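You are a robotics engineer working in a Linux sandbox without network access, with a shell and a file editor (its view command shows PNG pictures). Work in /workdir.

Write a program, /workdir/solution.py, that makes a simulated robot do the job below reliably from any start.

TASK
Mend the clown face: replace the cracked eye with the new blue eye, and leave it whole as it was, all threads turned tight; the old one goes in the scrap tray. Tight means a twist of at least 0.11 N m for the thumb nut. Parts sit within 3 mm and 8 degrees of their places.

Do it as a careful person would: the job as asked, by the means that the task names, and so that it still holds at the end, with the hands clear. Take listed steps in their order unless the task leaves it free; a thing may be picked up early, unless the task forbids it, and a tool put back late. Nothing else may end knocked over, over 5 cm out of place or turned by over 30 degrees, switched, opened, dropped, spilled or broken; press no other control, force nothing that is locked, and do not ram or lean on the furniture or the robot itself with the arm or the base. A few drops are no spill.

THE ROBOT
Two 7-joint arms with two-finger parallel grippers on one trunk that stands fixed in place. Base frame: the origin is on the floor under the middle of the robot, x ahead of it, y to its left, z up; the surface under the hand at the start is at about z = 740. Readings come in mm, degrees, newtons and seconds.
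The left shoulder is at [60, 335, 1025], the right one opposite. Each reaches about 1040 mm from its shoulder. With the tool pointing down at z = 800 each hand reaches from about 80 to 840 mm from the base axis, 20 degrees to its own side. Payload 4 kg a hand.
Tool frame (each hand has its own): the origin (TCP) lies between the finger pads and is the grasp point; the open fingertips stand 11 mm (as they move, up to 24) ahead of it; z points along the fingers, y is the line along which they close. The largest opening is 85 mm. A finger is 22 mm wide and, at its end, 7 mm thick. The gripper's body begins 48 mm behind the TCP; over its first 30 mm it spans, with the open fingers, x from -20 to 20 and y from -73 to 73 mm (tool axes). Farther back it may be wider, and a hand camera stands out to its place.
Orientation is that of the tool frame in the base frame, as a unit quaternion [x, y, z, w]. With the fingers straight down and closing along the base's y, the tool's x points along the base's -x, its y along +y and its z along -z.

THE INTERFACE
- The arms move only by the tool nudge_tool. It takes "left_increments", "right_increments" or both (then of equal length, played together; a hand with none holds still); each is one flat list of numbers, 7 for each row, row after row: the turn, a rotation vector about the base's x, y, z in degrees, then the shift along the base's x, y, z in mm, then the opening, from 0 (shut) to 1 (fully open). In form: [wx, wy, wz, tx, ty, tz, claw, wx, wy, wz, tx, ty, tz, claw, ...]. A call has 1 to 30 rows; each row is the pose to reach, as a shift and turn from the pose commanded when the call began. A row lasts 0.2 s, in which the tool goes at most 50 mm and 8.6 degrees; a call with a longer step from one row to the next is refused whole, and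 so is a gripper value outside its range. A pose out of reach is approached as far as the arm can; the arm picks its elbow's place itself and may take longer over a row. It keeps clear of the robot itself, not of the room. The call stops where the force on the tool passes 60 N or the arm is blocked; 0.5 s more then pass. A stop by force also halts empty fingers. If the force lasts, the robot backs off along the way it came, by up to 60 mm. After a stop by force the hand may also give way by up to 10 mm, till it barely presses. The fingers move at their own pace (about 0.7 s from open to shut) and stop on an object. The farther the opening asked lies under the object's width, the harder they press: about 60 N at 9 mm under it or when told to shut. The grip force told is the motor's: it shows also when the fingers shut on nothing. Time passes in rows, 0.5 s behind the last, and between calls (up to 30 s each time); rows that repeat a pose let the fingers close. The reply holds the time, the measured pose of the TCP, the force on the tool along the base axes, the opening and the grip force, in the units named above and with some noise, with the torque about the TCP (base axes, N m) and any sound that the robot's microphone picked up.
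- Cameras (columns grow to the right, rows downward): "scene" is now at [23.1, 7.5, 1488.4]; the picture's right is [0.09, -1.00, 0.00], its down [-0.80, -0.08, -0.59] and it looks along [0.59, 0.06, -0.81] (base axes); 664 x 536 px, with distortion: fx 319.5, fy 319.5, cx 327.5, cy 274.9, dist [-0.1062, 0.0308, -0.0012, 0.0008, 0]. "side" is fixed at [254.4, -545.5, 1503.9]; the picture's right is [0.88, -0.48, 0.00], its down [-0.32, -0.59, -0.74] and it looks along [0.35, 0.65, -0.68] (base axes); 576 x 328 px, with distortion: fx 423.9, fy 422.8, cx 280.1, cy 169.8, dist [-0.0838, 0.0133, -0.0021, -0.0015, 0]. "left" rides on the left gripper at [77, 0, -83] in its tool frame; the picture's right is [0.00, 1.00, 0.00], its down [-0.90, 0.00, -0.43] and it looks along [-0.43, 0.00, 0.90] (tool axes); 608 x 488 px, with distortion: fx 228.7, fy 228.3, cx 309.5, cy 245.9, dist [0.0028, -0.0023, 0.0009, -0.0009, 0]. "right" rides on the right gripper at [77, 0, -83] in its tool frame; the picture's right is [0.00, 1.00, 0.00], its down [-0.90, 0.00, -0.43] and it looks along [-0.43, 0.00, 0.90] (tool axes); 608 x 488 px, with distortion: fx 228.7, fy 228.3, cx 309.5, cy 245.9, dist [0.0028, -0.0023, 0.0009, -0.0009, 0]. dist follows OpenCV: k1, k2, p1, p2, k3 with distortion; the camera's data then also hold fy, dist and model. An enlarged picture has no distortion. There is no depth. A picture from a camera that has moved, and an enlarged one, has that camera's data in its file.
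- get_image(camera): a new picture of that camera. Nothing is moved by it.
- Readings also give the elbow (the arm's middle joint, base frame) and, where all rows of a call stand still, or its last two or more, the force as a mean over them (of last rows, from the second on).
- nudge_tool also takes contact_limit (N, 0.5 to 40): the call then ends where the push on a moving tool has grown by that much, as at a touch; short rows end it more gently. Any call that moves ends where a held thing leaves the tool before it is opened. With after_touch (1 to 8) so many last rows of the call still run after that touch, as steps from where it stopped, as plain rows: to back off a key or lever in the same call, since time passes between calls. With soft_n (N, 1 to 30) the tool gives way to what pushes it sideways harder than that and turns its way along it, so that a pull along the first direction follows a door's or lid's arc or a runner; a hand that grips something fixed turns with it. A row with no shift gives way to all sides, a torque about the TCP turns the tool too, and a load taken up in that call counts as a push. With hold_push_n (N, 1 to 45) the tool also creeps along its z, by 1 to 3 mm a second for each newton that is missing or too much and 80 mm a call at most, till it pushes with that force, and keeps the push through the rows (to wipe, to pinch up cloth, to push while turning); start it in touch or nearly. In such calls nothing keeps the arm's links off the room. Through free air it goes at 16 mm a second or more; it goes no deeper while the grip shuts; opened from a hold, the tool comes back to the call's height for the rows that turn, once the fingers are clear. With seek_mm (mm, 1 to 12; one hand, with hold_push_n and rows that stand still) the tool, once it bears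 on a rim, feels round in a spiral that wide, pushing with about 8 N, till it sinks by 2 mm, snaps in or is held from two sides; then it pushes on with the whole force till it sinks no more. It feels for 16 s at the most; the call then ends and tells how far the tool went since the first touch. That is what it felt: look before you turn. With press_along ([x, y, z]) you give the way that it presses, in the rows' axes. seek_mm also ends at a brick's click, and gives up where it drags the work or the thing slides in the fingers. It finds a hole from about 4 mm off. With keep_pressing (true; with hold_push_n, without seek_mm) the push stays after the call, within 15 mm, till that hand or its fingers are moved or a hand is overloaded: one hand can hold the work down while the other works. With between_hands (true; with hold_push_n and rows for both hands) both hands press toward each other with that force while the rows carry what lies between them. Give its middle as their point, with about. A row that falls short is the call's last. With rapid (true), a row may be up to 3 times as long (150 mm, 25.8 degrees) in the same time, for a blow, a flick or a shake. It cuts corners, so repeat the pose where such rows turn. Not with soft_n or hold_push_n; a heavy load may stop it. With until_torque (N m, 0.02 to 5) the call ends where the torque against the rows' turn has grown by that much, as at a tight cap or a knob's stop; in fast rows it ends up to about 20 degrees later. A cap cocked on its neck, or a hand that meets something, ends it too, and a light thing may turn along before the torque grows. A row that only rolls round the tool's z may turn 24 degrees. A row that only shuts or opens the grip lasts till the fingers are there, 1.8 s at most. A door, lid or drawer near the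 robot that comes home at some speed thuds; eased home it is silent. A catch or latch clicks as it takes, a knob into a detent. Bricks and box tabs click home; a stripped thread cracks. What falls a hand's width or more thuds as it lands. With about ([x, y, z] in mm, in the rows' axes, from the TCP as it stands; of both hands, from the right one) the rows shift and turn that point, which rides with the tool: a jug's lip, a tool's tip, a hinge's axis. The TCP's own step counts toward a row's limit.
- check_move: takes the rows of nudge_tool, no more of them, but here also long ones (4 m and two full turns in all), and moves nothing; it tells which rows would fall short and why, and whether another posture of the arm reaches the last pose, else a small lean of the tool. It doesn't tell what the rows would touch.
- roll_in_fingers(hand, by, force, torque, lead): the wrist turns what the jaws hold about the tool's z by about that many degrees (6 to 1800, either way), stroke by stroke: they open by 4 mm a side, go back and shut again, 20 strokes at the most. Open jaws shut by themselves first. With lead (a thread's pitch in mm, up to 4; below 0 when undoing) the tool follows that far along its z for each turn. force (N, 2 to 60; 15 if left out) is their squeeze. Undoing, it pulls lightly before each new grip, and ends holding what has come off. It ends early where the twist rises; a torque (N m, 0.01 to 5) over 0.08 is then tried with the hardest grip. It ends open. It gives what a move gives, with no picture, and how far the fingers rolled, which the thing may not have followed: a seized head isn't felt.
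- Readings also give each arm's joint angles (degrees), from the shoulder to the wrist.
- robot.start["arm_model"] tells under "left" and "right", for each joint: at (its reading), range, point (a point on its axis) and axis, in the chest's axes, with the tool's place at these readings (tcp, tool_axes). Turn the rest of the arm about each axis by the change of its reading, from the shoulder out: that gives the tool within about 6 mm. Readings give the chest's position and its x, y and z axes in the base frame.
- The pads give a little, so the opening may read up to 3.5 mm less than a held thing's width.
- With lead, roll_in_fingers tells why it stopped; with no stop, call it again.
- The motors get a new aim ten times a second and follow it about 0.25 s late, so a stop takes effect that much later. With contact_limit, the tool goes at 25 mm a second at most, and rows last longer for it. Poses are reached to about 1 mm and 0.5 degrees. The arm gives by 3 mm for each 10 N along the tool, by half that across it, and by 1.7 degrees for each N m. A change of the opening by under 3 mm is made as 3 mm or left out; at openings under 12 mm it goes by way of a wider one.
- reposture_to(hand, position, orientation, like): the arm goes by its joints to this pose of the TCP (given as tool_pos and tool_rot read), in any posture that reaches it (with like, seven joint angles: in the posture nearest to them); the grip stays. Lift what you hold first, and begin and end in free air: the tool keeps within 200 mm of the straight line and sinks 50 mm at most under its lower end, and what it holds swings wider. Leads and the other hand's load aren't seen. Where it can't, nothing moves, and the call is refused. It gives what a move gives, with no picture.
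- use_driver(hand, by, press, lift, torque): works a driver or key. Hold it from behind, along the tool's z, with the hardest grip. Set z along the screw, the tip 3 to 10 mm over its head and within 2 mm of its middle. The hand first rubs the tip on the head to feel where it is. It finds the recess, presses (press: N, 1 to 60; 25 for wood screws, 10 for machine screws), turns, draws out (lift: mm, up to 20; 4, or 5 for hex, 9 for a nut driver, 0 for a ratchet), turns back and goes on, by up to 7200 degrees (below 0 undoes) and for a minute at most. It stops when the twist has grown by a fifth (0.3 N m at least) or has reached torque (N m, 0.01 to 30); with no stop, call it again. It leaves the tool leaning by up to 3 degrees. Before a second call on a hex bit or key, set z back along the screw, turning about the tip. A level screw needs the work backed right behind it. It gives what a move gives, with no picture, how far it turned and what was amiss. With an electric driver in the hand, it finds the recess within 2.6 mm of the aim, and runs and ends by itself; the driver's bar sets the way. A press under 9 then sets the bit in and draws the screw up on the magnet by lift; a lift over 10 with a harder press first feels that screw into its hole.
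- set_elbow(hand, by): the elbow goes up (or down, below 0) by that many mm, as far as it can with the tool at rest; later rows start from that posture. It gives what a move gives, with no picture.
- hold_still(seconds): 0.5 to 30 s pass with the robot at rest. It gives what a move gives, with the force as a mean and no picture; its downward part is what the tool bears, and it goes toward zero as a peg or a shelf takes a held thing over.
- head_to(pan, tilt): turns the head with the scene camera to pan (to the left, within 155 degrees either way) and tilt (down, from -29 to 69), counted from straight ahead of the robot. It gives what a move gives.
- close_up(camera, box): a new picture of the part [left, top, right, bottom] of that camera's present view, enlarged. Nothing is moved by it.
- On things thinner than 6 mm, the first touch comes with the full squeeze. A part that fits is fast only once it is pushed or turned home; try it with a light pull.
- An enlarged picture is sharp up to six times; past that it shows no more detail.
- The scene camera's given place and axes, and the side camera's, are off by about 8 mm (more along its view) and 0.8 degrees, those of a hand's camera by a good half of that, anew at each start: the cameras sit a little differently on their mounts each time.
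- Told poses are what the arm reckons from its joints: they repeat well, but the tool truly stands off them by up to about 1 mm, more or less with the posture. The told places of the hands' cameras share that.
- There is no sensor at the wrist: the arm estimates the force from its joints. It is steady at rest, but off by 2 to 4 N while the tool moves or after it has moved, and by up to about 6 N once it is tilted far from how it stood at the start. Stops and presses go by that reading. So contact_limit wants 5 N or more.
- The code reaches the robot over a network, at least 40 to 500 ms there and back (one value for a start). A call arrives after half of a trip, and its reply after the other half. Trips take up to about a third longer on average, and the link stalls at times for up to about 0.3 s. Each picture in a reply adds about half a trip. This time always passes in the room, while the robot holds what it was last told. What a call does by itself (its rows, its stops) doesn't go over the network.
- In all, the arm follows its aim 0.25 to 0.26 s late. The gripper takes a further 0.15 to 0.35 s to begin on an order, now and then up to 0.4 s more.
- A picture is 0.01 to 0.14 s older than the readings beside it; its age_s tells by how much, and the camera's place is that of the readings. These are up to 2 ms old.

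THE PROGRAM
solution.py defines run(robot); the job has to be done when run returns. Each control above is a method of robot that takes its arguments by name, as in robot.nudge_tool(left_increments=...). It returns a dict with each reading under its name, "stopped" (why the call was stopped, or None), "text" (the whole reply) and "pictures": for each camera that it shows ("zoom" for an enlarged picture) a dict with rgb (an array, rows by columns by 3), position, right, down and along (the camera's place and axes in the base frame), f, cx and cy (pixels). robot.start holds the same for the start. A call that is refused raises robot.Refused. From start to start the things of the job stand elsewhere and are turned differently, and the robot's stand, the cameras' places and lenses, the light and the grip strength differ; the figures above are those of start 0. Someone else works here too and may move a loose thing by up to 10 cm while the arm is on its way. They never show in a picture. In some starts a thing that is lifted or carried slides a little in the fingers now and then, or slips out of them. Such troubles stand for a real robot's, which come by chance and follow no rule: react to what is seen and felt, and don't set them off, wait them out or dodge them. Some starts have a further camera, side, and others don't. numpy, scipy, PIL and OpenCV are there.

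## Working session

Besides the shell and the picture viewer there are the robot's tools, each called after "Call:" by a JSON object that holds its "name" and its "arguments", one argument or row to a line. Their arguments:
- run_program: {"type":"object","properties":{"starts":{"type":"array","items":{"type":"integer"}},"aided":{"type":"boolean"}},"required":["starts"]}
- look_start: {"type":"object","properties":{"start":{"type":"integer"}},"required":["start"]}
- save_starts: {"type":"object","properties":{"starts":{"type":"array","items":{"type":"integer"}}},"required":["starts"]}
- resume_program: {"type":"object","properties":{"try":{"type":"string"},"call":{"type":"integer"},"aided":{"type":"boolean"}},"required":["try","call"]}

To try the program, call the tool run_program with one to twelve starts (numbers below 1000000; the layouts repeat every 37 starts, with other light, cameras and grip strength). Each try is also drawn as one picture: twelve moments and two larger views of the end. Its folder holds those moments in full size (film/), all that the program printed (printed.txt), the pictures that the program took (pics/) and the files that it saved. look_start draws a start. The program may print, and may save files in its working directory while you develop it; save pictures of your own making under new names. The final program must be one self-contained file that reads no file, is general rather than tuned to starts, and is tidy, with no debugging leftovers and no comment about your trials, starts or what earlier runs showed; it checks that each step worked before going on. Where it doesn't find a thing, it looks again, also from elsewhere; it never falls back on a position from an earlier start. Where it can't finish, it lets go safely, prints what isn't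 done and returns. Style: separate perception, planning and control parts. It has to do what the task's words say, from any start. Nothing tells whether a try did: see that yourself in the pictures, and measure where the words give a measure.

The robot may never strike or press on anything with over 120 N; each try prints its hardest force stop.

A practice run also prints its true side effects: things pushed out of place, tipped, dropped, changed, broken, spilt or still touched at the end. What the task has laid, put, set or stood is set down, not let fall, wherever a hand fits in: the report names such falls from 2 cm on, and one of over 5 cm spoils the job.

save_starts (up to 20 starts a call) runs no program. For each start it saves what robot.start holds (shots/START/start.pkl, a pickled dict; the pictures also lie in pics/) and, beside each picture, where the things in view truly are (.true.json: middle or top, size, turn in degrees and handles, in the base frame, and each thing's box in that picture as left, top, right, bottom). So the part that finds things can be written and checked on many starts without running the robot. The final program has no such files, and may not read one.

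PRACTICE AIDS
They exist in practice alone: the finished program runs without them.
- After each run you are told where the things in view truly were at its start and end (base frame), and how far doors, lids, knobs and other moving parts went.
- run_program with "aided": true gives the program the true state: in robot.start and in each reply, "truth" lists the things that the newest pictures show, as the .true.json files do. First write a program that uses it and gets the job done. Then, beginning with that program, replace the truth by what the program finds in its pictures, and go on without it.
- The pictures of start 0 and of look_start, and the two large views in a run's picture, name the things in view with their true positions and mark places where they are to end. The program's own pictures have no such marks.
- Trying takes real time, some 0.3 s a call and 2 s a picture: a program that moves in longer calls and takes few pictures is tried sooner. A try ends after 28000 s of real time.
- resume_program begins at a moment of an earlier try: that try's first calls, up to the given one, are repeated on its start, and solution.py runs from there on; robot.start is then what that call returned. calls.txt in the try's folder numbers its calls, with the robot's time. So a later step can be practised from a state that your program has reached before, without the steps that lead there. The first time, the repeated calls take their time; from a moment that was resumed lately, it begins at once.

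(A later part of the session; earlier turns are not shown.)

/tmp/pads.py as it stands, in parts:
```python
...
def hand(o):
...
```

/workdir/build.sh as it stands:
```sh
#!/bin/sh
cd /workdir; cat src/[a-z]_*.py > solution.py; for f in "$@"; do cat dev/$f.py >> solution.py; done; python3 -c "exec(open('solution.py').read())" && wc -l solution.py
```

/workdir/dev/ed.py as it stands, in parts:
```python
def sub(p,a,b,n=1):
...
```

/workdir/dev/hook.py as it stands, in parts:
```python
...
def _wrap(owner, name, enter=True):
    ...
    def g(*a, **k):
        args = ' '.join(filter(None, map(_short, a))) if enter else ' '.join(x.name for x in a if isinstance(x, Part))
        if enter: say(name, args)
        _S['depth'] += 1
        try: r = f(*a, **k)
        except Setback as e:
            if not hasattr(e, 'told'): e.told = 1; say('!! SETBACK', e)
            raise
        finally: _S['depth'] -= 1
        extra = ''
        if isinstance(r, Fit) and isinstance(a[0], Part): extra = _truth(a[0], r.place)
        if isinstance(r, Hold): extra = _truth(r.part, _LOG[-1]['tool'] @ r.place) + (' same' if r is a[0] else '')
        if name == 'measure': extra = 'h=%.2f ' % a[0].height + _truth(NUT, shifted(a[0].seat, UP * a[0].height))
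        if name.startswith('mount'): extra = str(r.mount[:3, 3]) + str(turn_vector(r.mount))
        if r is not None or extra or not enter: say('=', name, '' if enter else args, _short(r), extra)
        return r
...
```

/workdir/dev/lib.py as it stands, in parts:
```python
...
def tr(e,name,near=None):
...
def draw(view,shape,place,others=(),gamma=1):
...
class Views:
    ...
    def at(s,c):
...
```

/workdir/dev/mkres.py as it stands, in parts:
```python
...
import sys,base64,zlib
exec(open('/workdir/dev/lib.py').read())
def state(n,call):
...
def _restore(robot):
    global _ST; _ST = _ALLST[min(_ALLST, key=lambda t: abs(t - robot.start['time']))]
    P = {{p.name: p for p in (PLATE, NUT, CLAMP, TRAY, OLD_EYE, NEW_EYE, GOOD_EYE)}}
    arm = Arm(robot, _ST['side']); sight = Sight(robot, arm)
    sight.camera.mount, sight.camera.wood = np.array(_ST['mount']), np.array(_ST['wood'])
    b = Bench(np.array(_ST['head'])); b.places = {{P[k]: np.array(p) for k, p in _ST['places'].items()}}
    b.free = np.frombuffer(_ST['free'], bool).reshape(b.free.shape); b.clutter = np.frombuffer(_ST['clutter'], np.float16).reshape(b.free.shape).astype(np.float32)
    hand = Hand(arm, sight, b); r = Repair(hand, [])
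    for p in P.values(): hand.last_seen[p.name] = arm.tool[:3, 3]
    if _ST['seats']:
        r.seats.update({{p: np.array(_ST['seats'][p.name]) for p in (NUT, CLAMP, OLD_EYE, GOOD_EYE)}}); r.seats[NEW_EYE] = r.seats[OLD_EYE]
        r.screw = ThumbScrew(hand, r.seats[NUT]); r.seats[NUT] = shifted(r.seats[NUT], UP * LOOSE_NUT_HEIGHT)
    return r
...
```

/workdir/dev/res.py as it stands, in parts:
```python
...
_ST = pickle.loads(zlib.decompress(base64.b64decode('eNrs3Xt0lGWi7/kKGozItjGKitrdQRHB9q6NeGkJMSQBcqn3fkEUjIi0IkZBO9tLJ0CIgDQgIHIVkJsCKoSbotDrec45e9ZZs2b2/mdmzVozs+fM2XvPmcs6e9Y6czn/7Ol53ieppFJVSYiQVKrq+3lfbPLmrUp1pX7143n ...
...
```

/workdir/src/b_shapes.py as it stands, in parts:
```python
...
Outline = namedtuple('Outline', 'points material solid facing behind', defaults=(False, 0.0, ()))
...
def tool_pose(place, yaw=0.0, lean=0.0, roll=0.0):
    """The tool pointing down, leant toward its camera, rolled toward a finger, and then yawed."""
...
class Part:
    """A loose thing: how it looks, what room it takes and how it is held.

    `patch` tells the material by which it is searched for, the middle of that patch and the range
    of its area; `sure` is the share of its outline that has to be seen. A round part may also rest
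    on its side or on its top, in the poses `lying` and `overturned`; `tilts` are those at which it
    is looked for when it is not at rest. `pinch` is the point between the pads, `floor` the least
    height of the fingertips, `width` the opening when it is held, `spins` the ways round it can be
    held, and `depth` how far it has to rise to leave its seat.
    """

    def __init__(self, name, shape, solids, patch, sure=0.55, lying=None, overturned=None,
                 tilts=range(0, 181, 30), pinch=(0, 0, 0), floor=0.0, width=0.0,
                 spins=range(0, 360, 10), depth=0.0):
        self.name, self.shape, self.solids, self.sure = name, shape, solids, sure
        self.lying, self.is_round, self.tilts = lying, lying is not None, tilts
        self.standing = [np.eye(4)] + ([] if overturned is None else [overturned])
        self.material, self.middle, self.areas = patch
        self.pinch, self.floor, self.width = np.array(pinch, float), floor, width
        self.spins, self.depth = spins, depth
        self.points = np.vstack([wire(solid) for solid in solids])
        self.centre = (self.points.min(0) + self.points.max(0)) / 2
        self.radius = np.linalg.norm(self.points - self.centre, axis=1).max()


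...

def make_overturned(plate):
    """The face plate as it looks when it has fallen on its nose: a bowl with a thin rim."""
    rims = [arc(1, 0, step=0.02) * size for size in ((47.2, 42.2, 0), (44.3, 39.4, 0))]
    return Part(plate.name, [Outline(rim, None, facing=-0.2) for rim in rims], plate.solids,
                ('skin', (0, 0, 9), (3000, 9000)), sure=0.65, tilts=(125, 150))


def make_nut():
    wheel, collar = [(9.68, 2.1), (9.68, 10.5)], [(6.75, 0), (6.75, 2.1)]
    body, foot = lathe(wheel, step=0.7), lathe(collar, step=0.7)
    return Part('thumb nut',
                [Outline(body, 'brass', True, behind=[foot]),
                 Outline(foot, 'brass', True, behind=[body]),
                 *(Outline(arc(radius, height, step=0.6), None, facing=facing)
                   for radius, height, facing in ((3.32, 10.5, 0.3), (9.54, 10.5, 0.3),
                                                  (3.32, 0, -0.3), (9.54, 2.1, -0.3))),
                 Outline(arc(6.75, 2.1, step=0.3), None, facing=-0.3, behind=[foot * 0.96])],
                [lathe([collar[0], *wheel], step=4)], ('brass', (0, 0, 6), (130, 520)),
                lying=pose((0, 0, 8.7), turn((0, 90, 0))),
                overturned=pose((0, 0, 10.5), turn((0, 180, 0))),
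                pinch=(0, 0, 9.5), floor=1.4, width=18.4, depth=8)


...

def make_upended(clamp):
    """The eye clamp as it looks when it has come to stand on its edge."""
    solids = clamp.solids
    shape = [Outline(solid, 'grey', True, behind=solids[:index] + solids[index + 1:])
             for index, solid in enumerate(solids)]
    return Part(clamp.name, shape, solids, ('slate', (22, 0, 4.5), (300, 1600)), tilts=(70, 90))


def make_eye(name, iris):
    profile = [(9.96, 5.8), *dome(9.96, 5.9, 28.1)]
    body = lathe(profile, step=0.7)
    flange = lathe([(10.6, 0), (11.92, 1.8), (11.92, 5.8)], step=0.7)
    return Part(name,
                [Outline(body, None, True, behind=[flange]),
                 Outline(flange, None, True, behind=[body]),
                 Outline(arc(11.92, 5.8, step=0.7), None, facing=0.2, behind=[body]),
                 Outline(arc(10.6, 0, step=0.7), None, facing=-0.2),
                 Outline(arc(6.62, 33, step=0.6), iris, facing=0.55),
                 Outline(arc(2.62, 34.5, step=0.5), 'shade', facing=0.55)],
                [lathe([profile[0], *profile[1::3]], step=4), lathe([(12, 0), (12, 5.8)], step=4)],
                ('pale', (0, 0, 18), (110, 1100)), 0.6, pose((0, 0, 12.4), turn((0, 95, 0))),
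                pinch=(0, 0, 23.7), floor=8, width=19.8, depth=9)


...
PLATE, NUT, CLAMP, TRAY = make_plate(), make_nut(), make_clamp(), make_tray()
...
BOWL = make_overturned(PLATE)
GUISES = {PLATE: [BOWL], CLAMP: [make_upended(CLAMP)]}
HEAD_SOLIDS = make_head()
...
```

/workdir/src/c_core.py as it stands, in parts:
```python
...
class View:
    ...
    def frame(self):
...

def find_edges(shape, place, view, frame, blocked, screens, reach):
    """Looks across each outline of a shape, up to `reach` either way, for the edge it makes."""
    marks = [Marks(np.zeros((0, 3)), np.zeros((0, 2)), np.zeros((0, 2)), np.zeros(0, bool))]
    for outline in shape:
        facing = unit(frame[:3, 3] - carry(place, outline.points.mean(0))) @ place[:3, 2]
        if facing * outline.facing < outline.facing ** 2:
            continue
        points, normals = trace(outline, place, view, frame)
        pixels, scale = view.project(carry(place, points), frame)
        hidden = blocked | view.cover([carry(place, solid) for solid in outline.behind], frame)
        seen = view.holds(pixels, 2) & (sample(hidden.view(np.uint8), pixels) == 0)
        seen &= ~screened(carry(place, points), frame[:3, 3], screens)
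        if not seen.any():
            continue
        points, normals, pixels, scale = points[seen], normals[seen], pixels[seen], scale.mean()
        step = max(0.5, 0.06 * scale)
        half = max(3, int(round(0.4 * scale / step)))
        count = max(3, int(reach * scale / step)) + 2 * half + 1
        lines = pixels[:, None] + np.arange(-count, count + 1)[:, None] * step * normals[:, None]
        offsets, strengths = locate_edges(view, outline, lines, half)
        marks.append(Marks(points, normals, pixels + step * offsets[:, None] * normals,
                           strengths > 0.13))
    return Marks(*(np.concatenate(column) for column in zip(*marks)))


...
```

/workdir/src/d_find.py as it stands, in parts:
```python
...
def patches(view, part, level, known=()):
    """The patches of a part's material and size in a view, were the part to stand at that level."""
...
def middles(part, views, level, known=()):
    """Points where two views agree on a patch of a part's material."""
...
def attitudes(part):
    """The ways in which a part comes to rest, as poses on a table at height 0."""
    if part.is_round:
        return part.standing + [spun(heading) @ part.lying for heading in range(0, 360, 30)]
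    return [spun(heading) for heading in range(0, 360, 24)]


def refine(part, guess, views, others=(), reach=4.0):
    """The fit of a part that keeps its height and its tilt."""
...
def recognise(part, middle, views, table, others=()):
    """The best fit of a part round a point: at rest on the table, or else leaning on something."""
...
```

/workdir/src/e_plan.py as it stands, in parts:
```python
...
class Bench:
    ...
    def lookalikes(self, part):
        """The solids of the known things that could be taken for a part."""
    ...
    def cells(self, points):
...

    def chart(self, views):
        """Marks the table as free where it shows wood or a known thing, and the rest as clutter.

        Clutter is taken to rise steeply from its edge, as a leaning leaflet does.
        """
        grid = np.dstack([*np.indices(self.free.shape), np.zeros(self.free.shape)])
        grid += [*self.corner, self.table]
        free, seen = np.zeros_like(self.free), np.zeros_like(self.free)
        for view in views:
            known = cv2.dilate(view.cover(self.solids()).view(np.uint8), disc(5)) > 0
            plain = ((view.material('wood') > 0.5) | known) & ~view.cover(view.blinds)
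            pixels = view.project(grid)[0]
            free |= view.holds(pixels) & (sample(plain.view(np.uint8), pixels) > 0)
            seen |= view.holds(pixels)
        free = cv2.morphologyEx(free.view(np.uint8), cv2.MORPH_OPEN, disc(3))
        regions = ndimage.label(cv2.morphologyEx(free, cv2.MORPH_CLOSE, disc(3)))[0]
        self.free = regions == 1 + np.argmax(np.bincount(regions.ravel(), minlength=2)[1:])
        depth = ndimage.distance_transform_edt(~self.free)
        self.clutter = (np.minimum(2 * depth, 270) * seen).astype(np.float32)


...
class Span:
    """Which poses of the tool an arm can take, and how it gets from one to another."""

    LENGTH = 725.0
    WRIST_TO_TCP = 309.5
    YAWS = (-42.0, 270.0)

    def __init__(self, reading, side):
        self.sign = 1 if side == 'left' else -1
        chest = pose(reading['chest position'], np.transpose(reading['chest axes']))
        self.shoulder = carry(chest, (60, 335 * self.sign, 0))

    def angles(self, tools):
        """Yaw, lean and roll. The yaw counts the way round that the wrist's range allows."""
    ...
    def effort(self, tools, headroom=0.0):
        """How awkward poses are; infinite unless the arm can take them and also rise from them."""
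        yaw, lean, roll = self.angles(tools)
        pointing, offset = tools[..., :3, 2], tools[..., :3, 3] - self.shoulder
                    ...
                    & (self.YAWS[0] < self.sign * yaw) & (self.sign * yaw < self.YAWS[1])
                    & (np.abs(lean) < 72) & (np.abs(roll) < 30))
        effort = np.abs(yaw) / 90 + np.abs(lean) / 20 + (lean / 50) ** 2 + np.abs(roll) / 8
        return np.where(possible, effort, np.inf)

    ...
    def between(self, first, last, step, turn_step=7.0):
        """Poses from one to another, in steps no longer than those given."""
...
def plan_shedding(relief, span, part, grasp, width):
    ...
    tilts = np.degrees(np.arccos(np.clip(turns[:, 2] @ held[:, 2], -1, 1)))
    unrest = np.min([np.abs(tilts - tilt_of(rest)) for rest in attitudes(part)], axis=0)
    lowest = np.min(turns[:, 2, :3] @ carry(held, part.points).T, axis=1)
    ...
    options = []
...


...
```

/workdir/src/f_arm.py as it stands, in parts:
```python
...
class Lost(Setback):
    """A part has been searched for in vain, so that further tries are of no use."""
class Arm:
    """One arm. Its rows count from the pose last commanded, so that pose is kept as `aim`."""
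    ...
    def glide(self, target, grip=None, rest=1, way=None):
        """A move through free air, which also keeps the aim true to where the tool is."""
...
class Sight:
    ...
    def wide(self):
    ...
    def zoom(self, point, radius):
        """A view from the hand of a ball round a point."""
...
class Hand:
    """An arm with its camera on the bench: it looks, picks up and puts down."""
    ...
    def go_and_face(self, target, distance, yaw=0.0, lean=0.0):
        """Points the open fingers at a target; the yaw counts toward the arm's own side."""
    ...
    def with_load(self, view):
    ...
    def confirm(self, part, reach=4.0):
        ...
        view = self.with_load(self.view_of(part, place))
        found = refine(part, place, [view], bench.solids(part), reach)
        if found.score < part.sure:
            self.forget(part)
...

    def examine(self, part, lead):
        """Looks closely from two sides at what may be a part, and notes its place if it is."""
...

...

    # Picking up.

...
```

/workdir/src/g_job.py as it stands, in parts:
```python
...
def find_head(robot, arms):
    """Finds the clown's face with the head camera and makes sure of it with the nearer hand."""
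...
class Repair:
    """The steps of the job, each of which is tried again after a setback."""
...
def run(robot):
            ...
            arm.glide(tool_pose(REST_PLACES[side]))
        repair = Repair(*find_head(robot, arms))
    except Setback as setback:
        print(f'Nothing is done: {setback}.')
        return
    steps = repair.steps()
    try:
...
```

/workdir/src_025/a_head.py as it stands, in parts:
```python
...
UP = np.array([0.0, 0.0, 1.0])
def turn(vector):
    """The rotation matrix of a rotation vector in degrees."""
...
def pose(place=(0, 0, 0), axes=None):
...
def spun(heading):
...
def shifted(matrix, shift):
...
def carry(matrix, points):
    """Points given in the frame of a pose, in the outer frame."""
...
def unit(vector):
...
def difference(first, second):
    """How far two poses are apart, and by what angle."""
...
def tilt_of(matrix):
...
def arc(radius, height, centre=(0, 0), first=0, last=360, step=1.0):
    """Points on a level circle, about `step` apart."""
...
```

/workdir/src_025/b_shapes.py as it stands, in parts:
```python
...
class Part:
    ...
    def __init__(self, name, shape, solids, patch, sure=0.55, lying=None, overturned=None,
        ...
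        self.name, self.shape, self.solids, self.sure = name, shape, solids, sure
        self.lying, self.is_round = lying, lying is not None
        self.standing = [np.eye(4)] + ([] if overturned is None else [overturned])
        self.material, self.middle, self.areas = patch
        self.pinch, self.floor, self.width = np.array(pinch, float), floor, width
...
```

View /tmp/m.png

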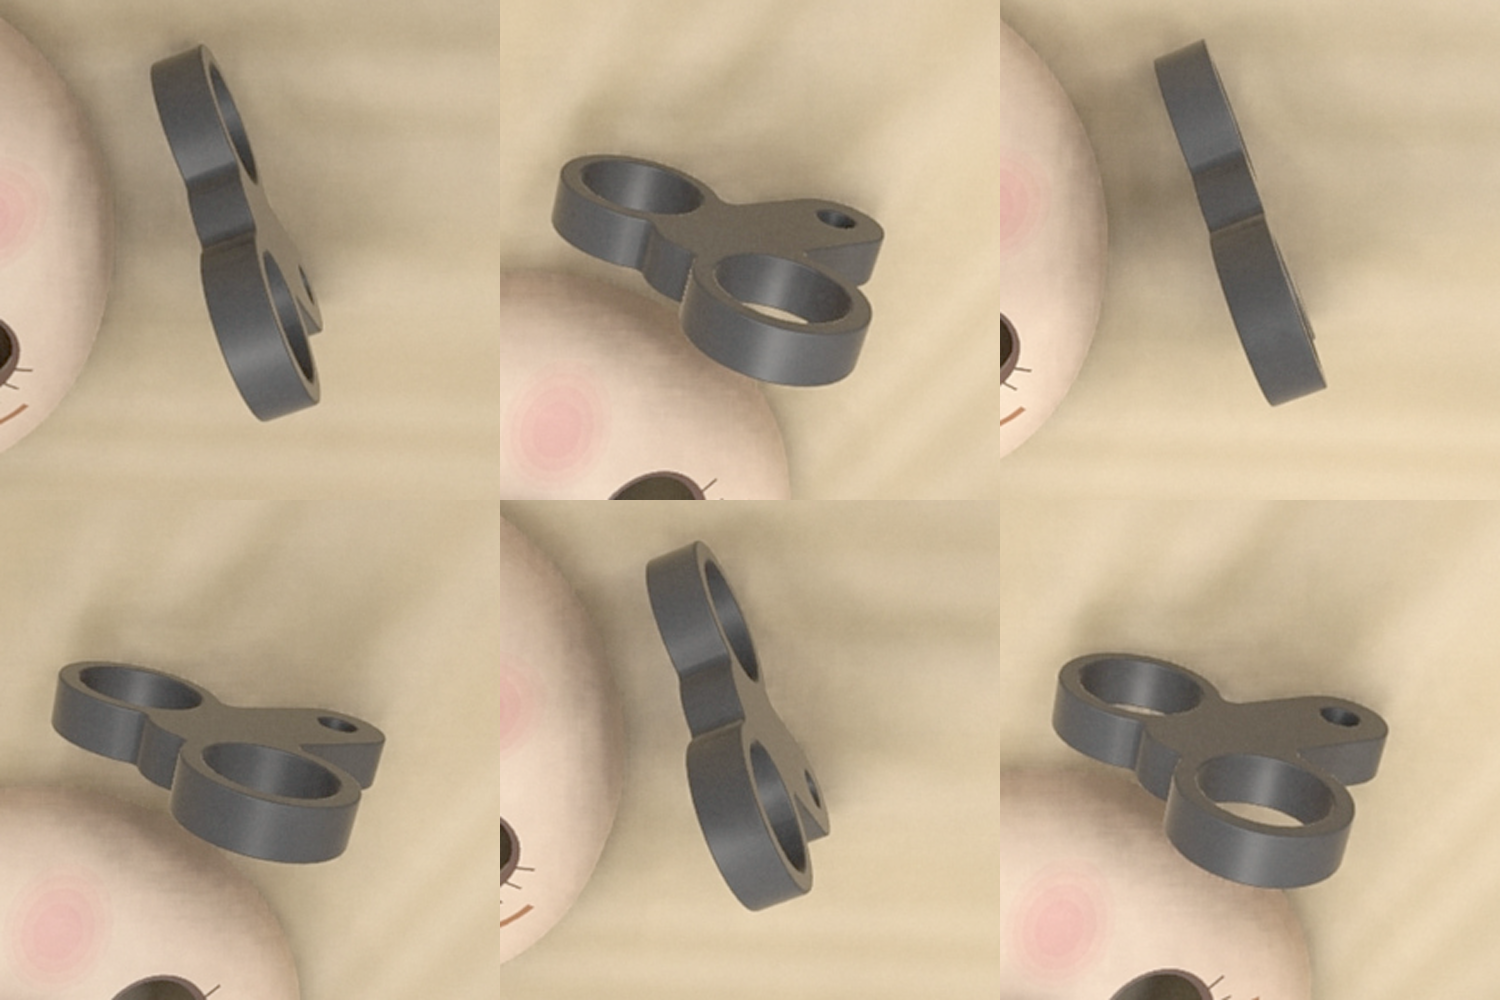

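```bash
cd /workdir && cp -r src src_030 && cat > /tmp/e1.py <<'EOF'
exec(open('/workdir/dev/ed.py').read())
sub('b_shapes.py','''    on its side or on its top, in the poses `lying` and `overturned`; `tilts` are those at which it
    is looked for when it is not at rest. `pinch` is the point between the pads, `floor` the least
    height of the fingertips, `width` the opening when it is held, `spins` the ways round it can be
    held, and `depth` how far it has to rise to leave its seat.
''','''    on its side or on its top, in the poses `lying` and `overturned`. Any other is looked for in its
    `stances`, and both kinds at some `tilts` from these. `pinch` is the point between the pads,
    `floor` the least height of the fingertips, `width` the opening when it is held, `spins` the
    ways round it can be held, and `depth` how far it has to rise to leave its seat.
''')
sub('b_shapes.py','''                 tilts=range(0, 181, 30), pinch=(0, 0, 0), floor=0.0, width=0.0,
                 spins=range(0, 360, 10), depth=0.0):''','''                 stances=(np.eye(4),), tilts=range(0, 181, 30), pinch=(0, 0, 0), floor=0.0,
                 width=0.0, spins=range(0, 360, 10), depth=0.0):''')
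sub('b_shapes.py','''        self.lying, self.is_round, self.tilts = lying, lying is not None, tilts
''','''        self.lying, self.is_round = lying, lying is not None
        self.stances, self.tilts = stances, tilts
''')
between('b_shapes.py','def make_upended','def make_eye','''def make_upended(clamp):
    """The eye clamp as it looks when it stands on its edge: on its tail and a ring, or both rings."""
    solids = clamp.solids
    shape = [Outline(solid, None, True, behind=solids[:index] + solids[index + 1:])
             for index, solid in enumerate(solids)]
    stances = [pose(UP * height, turn((0, 90, 0))) @ spun(-foot)
               for foot, height in ((129.2, 8.9), (0, 43.5))]
    return Part(clamp.name, shape, solids, ('slate', (22, 0, 4.5), (300, 1600)), sure=0.6,
                stances=stances, tilts=())


''')
sub('d_find.py','''    return [spun(heading) for heading in range(0, 360, 24)]''','''    return [spun(heading) @ stance for stance in part.stances for heading in range(0, 360, 24)]''')
sub('e_plan.py','''    unrest = np.min([np.abs(tilts - tilt_of(rest)) for rest in attitudes(part)], axis=0)''','''    rests = attitudes(part) if part.is_round else part.standing
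    unrest = np.min([np.abs(tilts - tilt_of(rest)) for rest in rests], axis=0)''')
EOF
cat dev/ed.py; python3 /tmp/e1.py; cat > /tmp/w.py <<'EOF'
import sys,time
exec(open('/workdir/dev/lib.py').read())
V=Views('028_start9'); ims=[]
U=GUISES[CLAMP][0]
for mat in (None,'grey','dark','slate'):
  U.shape=[o._replace(material=mat) for o in U.shape]
  for cs in ((16,19),(23,26),(103,106),(110,113),(6,9),(30,33)):
    vs=[V.at(c) for c in cs]; b=vs[0].bench
    pts=middles(U,vs,b.table,b.lookalikes(U))
    for p in pts[:1]:
        t=time.time(); f=recognise(U,p,vs,b.table,b.solids(U)); print(mat,cs,p,'%.2f'%f.score,carry(f.place,U.centre),'tilt %.0f'%tilt_of(f.place),'t %.1f'%(time.time()-t))
        if mat is None: ims+=[cv2.resize(draw(v,U.shape,f.place,b.solids(U)),(400,320)) for v in vs]
    if not pts: print(mat,cs,'no middles',[[q.place for q in patches(v,U,b.table,b.lookalikes(U))] for v in vs])
while len(ims)%4: ims.append(ims[0]*0)
cv2.imwrite('/tmp/m.png',np.vstack([np.hstack(ims[i:i+4]) for i in range(0,len(ims),4)])[...,::-1])
EOF
python3 /tmp/w.py
```

```text
def sub(p,a,b,n=1):
    p='/workdir/src/'+p; s=open(p).read(); assert s.count(a)>=1,(p,a); assert n==0 or s.count(a)==n,(p,a,s.count(a)); open(p,'w').write(s.replace(a,b))
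def between(p,a,b,new):
    p='/workdir/src/'+p; s=open(p).read(); i=s.index(a); j=s.index(b,i) if b else len(s); open(p,'w').write(s[:i]+new+s[j:])
None (16, 19) [412.02  46.12 761.93] 0.36 [415.34  50.24 760.55] tilt 90 t 4.5
None (23, 26) [432.96  54.16 785.6 ] 0.92 [431.44  53.64 760.55] tilt 90 t 4.1
None (103, 106) no middles [[array([416.51,  43.65, 745.15]), array([450.97,  50.77, 745.15])], []]
None (110, 113) [432.81  54.05 785.66] 0.93 [431.35  53.53 760.55] tilt 90 t 4.2
None (6, 9) [613.35 314.8  469.56] 0.72 [615.32 314.23 766.74] tilt 90 t 3.5
None (30, 33) [518.51 264.96 752.04] 0.52 [523.99 271.14 760.55] tilt 90 t 4.6
grey (16, 19) [412.02  46.12 761.93] 0.21 [425.46  51.59 760.55] tilt 90 t 4.3
grey (23, 26) [432.96  54.16 785.6 ] 0.67 [431.43  53.69 760.55] tilt 90 t 4.9
grey (103, 106) no middles [[array([416.51,  43.65, 745.15]), array([450.97,  50.77, 745.15])], []]
grey (110, 113) [432.81  54.05 785.66] 0.66 [431.34  53.56 760.55] tilt 90 t 4.6
grey (6, 9) [613.35 314.8  469.56] 0.00 [613.35 318.35 760.55] tilt 90 t 0.6
grey (30, 33) [518.51 264.96 752.04] 0.13 [528.76 261.6  760.55] tilt 90 t 5.2
dark (16, 19) [412.02  46.12 761.93] 0.94 [431.54  53.58 760.14] tilt 90 t 5.7
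dark (23, 26) [432.96  54.16 785.6 ] 0.91 [431.44  53.63 760.55] tilt 90 t 4.9
dark (103, 106) no middles [[array([416.51,  43.65, 745.15]), array([450.97,  50.77, 745.15])], []]
dark (110, 113) [432.81  54.05 785.66] 0.90 [431.35  53.51 760.55] tilt 90 t 4.5
dark (6, 9) [613.35 314.8  469.56] 0.38 [608.27 315.42 760.55] tilt 90 t 3.4
dark (30, 33) [518.51 264.96 752.04] 0.16 [525.1  262.82 760.55] tilt 90 t 5.3
slate (16, 19) [412.02  46.12 761.93] 0.21 [425.46  51.64 760.55] tilt 90 t 4.8
slate (23, 26) [432.96  54.16 785.6 ] 0.69 [431.46  53.66 760.55] tilt 90 t 4.8
slate (103, 106) no middles [[array([416.51,  43.65, 745.15]), array([450.97,  50.77, 745.15])], []]
slate (110, 113) [432.81  54.05 785.66] 0.68 [431.36  53.53 760.55] tilt 90 t 5.1
slate (6, 9) [613.35 314.8  469.56] 0.00 [613.35 318.35 760.55] tilt 90 t 0.6
slate (30, 33) [518.51 264.96 752.04] 0.12 [527.99 261.62 760.55] tilt 90 t 5.5
```

```bash
cd /workdir && grep -l "other arm" runs/*/out.txt; ls shots | head -30; python3 - <<'EOF'
import cv2,glob,numpy as np
ims=[]
for s in range(0,12):
    f=glob.glob(f'/workdir/shots/{s}/pics/*scene.png')
    if f: ims.append(cv2.resize(cv2.imread(f[0]),(480,388)))
while len(ims)%4: ims.append(ims[0]*0)
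cv2.imwrite('/tmp/m.png',np.vstack([np.hstack(ims[i:i+4]) for i in range(0,len(ims),4)]))
EOF
```

```text
runs/025_start9/out.txt
runs/028_start9/out.txt
0
1
10
11
12
13
14
15
16
17
18
19
2
3
4
5
6
7
8
9
```

View /tmp/m.png

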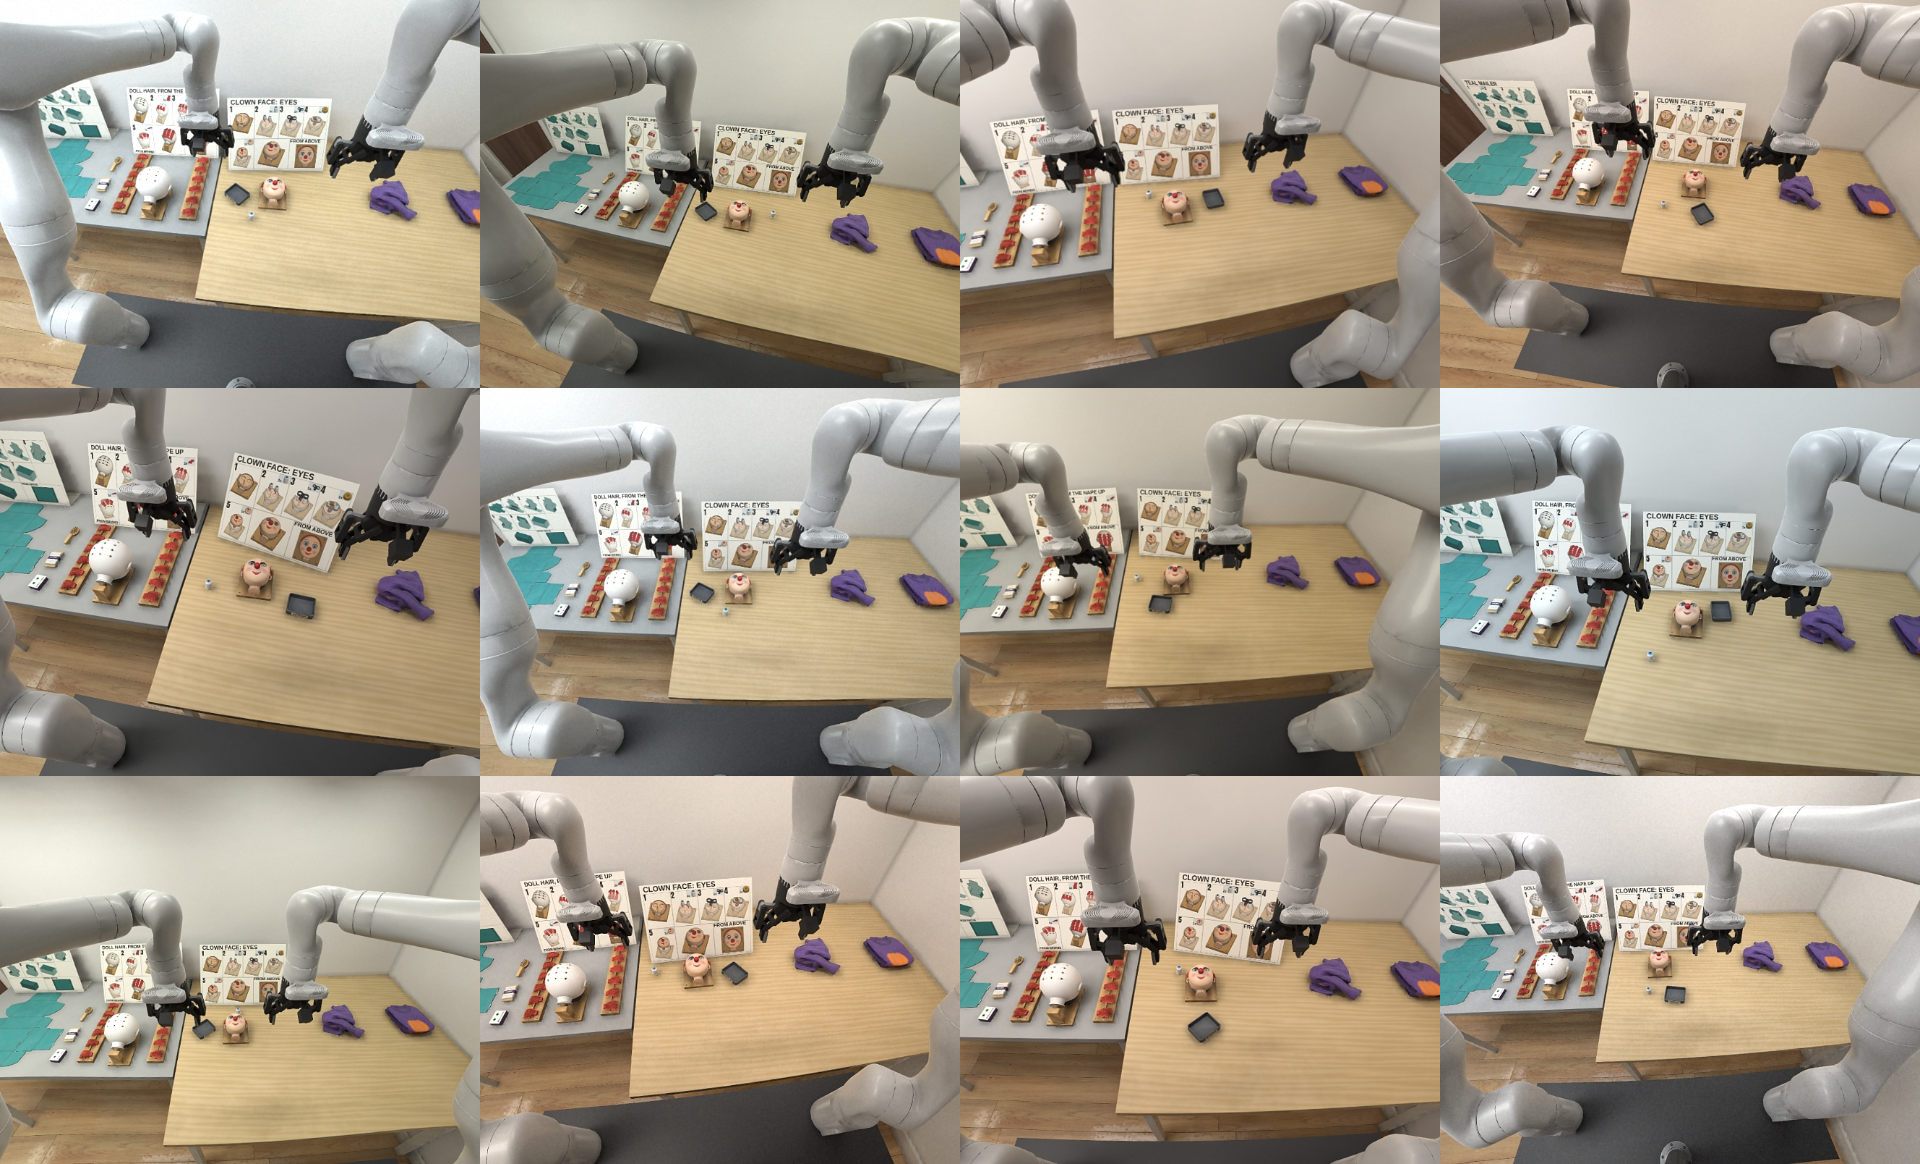

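```bash
cd /workdir && cat > /tmp/e1.py <<'EOF'
exec(open('/workdir/dev/ed.py').read())
sub('b_shapes.py',"Outline(solid, None, True, behind=solids[:index]","Outline(solid, 'dark', True, behind=solids[:index]")
between('b_shapes.py','def make_overturned','def make_nut','''def make_overturned(plate):
    """The face plate as it looks when it has fallen on its nose: a bowl with a thin rim."""
    rim = Outline(arc(1, 0, step=0.02) * (44.3, 39.4, 0), None, facing=-0.2)
    return Part(plate.name, [rim, plate.shape[-1]], plate.solids,
                ('skin', (0, 0, 9), (3000, 9000)), sure=0.6, tilts=(125, 150))


''')
EOF
python3 /tmp/e1.py; cat > /tmp/w.py <<'EOF'
import sys,time
exec(open('/workdir/dev/lib.py').read())
ims=[]
U=BOWL
for run,cs,c2 in (('027_start0',(29,32),35),('027_start0',(66,69),72),('029_start6',None,None)):
    V=Views(run)
    if cs is None:
        import re
        txt=open(f'runs/{run}/out.txt').read(); a=int(re.findall(r'c(\d+)\] += recognise face plate Fit\((?:0.9|1.0)',txt)[0]); cs=(a-3,a); c2=int(re.findall(r'c(\d+)\] += refine face plate',txt)[0])
    vs=[V.at(c) for c in cs]; b=vs[0].bench; b.places.pop(PLATE,None)
    pts=middles(U,vs,b.table,b.lookalikes(U))
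    for p in pts[:1]:
        t=time.time(); f=recognise(U,p,vs,b.table,b.solids(U)); print(cs,p,'%.2f'%f.score,carry(f.place,U.centre),tr(vs[0].e,'face plate'),'tilt %.0f'%tilt_of(f.place),'t %.1f'%(time.time()-t))
        v=V.at(c2); g=refine(U,f.place,[v],b.solids(U)); print(' confirm %.2f'%g.score,difference(g.place,f.place))
        ims+=[cv2.resize(draw(v,U.shape,f.place,b.solids(U)),(500,400)) for v in vs]+[cv2.resize(draw(v,U.shape,g.place,b.solids(U)),(500,400))]
cv2.imwrite('/tmp/m.png',np.vstack([np.hstack(ims[i:i+3]) for i in range(0,len(ims),3)])[...,::-1])
EOF
python3 /tmp/w.py
```

```text
(29, 32) [ 555.12 -193.19  766.25] 0.85 [ 553.44 -201.28  755.3 ] {'name': 'face plate', 'centre': [552.0, -201.0, 760.0], 'size': [84.0, 94.0, 52.0], 'yaw': -175.0, 'tilt': 146, 'foot_top_z': [706.0, 814.0]} tilt 150 t 68.5
 confirm 0.50 (np.float64(2.4942926113636097), np.float64(0.1529164331315262))
(66, 69) [ 554.49 -193.92  766.96] 0.91 [ 551.43 -201.03  759.16] {'name': 'face plate', 'centre': [552.0, -201.0, 760.0], 'size': [84.0, 94.0, 52.0], 'yaw': -175.0, 'tilt': 146, 'foot_top_z': [706.0, 814.0]} tilt 146 t 71.0
 confirm 0.51 (np.float64(1.5341048136961226), np.float64(2.3915573929265057))
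(24, 27) [618.56 153.42 771.71] 0.88 [628.71 155.66 765.68] {'name': 'face plate', 'centre': [628.0, 155.0, 767.0], 'size': [84.0, 94.0, 52.0], 'yaw': 83.0, 'tilt': 134, 'foot_top_z': [708.0, 826.0]} tilt 134 t 59.5
 confirm 0.73 (np.float64(0.7250086511494991), np.float64(8.760092380148878))
```

View /tmp/m.png

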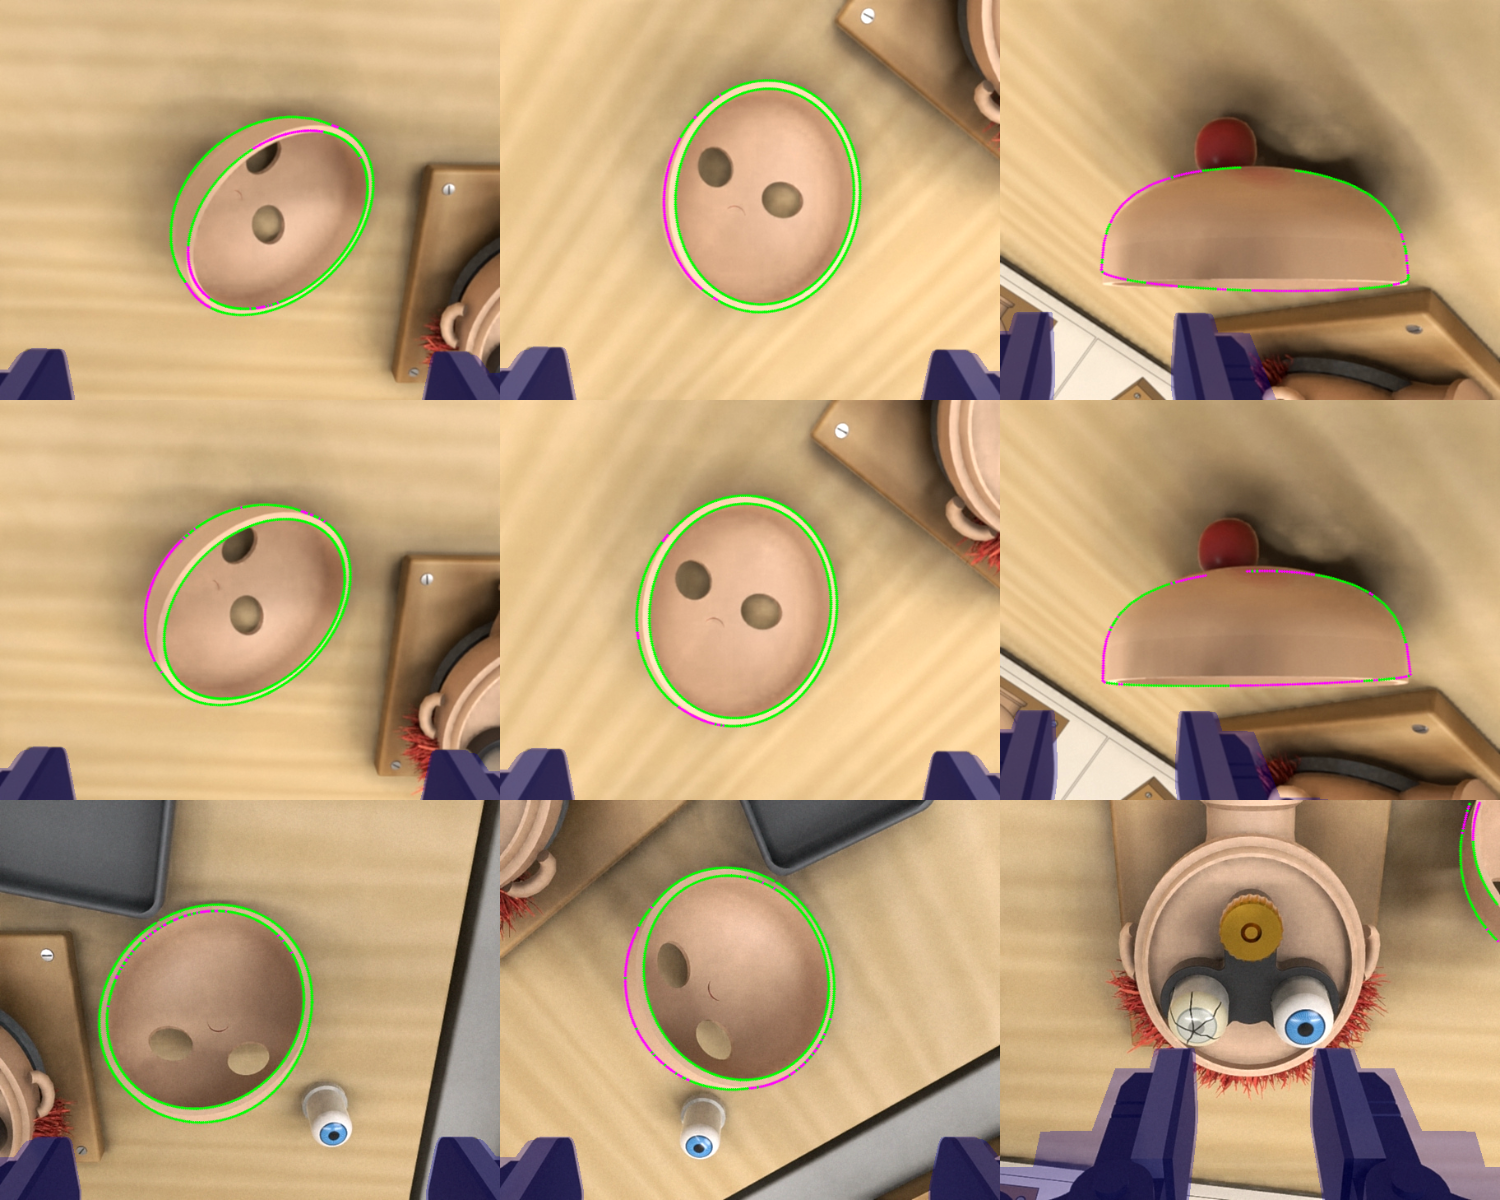

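```bash
cd /workdir && cat > /tmp/e1.py <<'EOF'
exec(open('/workdir/dev/ed.py').read())
between('b_shapes.py','def make_overturned','def make_nut','''def make_overturned(plate):
    """The face plate as it looks when it has fallen on its nose: a bowl with a thin rim."""
    rims = [arc(1, 0, step=0.02) * size for size in ((47.2, 42.2, 0), (44.3, 39.4, 0))]
    return Part(plate.name, [Outline(rim, None, facing=-0.35) for rim in rims], plate.solids,
                ('skin', (0, 0, 9), (3000, 9000)), sure=0.65, tilts=(125, 150))


''')
sub('b_shapes.py','''GUISES = {PLATE: [BOWL], CLAMP: [make_upended(CLAMP)]}''','''GUISES = {PLATE: [PLATE, BOWL], CLAMP: [CLAMP, make_upended(CLAMP)]}''')
sub('c_core.py','''def find_edges(shape, place, view, frame, blocked, screens, reach):''','''def facing_outlines(shape, place, origin):
    """Those outlines of a shape that face a camera."""
    return [outline for outline in shape
            if unit(origin - carry(place, outline.points.mean(0))) @ place[:3, 2] * outline.facing
            >= outline.facing ** 2]


def find_edges(shape, place, view, frame, blocked, screens, reach):''')
sub('c_core.py','''    for outline in shape:
        facing = unit(frame[:3, 3] - carry(place, outline.points.mean(0))) @ place[:3, 2]
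        if facing * outline.facing < outline.facing ** 2:
            continue
''','''    for outline in facing_outlines(shape, place, frame[:3, 3]):
''')
sub('e_plan.py','''    def chart(self, views):''','''    def may_hold(self, part, point):
        """Whether a point lies where a part can have got to: not far off, nor deep in clutter."""
        return (np.linalg.norm(point[:2] - self.head[:2, 3]) < 440
                and -8 < point[2] - self.table < 125
                and self.clutter[self.cells(point)] < 2 * part.radius + 15)

    def chart(self, views):''')
sub('e_plan.py','''                    & (np.abs(lean) < 72) & (np.abs(roll) < 30))''','''                    & (np.abs(lean) < 72) & (np.abs(roll) < 30)
                    & (self.sign * tools[..., 1, 3] > -self.ACROSS))''')
sub('e_plan.py','''    WRIST_TO_TCP = 309.5
''','''    ACROSS = 300.0
    WRIST_TO_TCP = 309.5
''')
sub('f_arm.py','''        found = refine(part, place, [view], bench.solids(part), reach)
        if found.score < part.sure:''','''        if not facing_outlines(part.shape, place, view.origin):
            return 0.0
        found = refine(part, place, [view], bench.solids(part), reach)
        if found.score < part.sure:''')
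between('f_arm.py','    def examine(self','    # Picking up.','''    def examine(self, guises, lead):
        """Looks closely from two sides at what may be a part in one of its guises.

        Notes the place of the guise that it finds there and gives that guise, or else None.
        """
        bench, views, radius = self.bench, [], guises[0].radius
        for yaw in (0, 55):
            self.go_and_face(lead, 85 + radius, yaw)
            views.append(self.with_load(self.sight.zoom(lead, radius + 40)))
        for guise in guises:
            points = [point for point in middles(guise, views, bench.table, bench.lookalikes(guise))
                      if bench.may_hold(guise, point)]
            for point in sorted(points, key=lambda point: np.linalg.norm(point - lead))[:2]:
                found = recognise(guise, point, views, bench.table, bench.solids(guise))
                if found.score > guise.sure:
                    bench.places[guise] = found.place
                    return guise
        return None

    def leads(self, guises, tried):
        """Patches on the table or the head that may be a part, in a wide view from here."""
        bench = self.bench
        view = self.with_load(self.sight.wide())
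        levels = (bench.table, np.inf), (bench.head[2, 3], 55)
        return [patch.place for guise, (level, radius) in product(guises, levels)
                for patch in patches(view, guise, level, bench.lookalikes(guise))
                if bench.may_hold(guise, patch.place)
                and np.linalg.norm(patch.place[:2] - bench.head[:2, 3]) < radius
                and all(np.linalg.norm(patch.place - other) > 15 for other in tried)]

    def follow_leads(self, guises, near, tried):
        """Examines a few leads in view, first those in the open and near a point."""
        def doubt(lead):
            return np.linalg.norm((lead - near)[:2]) + 5 * self.bench.clutter[self.bench.cells(lead)]

        for _ in range(3):
            leads = self.leads(guises, tried)
            if not leads:
                break
            tried.append(min(leads, key=doubt))
            with suppress(Setback):
                found = self.examine(guises, tried[-1])
                if found:
                    return found
        return None

    def search(self, part):
        """Looks for a part: first round where it was last seen, then from all round the head.

        Gives the guise in which it was found.
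        """
        head, guises = self.bench.head[:3, 3], GUISES.get(part, [part])
        near = self.last_seen.get(part.name, head)
        outlooks = [near, *(head + (x, y, 0) for x, y in ((0, 0), (-130, 0), (0, 140), (0, -140)))]
        for yaw in (0, 80, -25, 40):
            tried = []
            for target in outlooks:
                with suppress(Setback):
                    self.go_and_face([*target[:2], self.bench.table], 200, yaw)
                    found = self.follow_leads(guises, near, tried)
                    if found:
                        return found
        raise Lost(f'the {part.name} is nowhere to be seen')

''')
sub('g_job.py','''        repair = Repair(*find_head(robot, arms))
''','''        repair = Repair(*find_head(robot, arms))
        for arm in arms.values():
            if arm is not repair.hand.arm:
                arm.glide(shifted(arm.aim, (-60, 180 * arm.span.sign, 0)))
''')
EOF
python3 /tmp/e1.py; sed -i 's/^_HOOKX//' dev/hook.py; python3 - <<'EOF'
s=open('/workdir/dev/hook.py').read()
s=s.replace("args = ' '.join(filter(None, map(_short, a))) if enter","args = ' '.join(filter(None, map(_short, a))) if enter")
open('/workdir/dev/hook.py','w').write(s)
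EOF
grep -n "recognise face plate Fit(\(0.9\|1.0\)" runs/029_start6/out.txt | head -2; head -12 runs/029_start6/out.txt | cut -c1-150; cat dev/x.py | head -20; python3 dev/mkres.py 025_0,365,9:10 025_9,136,4:5 023_6,63,1:2 && ./build.sh hook res; rm -f out.txt
```

```text
14:[ 140 c27]    = recognise face plate Fit(0.96 P[609.4 153.9 783.5][-8. 44. 12.]) err[-0.1  0.4 -2.1] yaw83.0 tilt134
29:[ 212 c59]    = recognise face plate Fit(0.95 P[609.4 153.9 783.6][-7. 45. 12.]) err[-0.   0.5 -2. ] yaw83.0 tilt134
[   0 c1] bring face plate Parking
[   0 c2]  = first_in_reach  Plan(-1.35 P[ 566.9 -124.8  798.9][ 0. -0.  0.]) 
[   0 c2]  take face plate P[-7.9  0.  59. ][ 0. -0.  0.]
[  82 c4]   = refine face plate Fit(0.44 P[655.9  35.6 792.2] h3.1 t0.0) err[  28.3 -119.4   51.6] yaw83.0 tilt134
[  82 c4]   !! SETBACK the face plate is not where it should be
[  82 c4] recover 
[  84 c6] bring face plate Parking
[  87 c9]  = refine face plate Fit(0.41 P[655.8  35.3 792.2] h0.7 t0.0) err[  28.2 -119.7   51.6] yaw83.0 tilt134
[  87 c9]  search face plate
[  89 c11]   examine face plate [591.32 314.22 782.24]
[  97 c17]    = recognise face plate Fit(0.23 P[681.1 312.9 739.9] h156.9 t0.0) err[ 52.7 158.1  -0.7] yaw83.0 tilt134
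[  97 c17]   = examine  False 
def _experiment(r):
    h = r.hand; c = np.array([552, -201, 765.])
    h.bench.places[PLATE] = upright((552, -201, 745))
    h.go_and_face(c, 200); h.sight.wide()
    for d, yaw, lean in ((145, 0, 0), (145, 55, 0), (70, 55, 0), (70, 110, 0), (70, 160, 0), (70, 210, 0), (70, 0, 0), (70, 0, 30)):
        with suppress(Setback):
            h.go_and_face(c, d, yaw, lean); h.sight.zoom(c, 100 if d > 100 else 62)
025_0,365,9:10 642.7 right ['scrap tray', 'good eye', 'cracked eye', 'new eye', 'eye clamp', 'thumb nut']
025_9,136,4:5 263.4 right ['scrap tray', 'new eye', 'face plate', 'cracked eye', 'good eye', 'thumb nut']
023_6,63,1:2 81.0 left ['scrap tray', 'new eye', 'face plate']
2069 solution.py
```

```bash
cd /workdir && python3 - <<'EOF'
s=open('/workdir/dev/mkres.py').read()
s=s.replace("    hand = Hand(arm, sight, b); r","    o = Arm(robot, 'left' if _ST['side'] == 'right' else 'right'); o.glide(tool_pose((320, 580 * o.span.sign, 1080))); arm.reply = o.reply\n    hand = Hand(arm, sight, b); r")
open('/workdir/dev/mkres.py','w').write(s)
EOF
python3 dev/mkres.py 025_0,365,9:10 025_9,136,4:5 023_6,63,1:2 && ./build.sh hook res; rm -f out.txt
```

```text
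025_0,365,9:10 642.7 right ['scrap tray', 'good eye', 'cracked eye', 'new eye', 'eye clamp', 'thumb nut']
025_9,136,4:5 263.4 right ['scrap tray', 'new eye', 'face plate', 'cracked eye', 'good eye', 'thumb nut']
023_6,63,1:2 81.0 left ['scrap tray', 'new eye', 'face plate']
2070 solution.py
```

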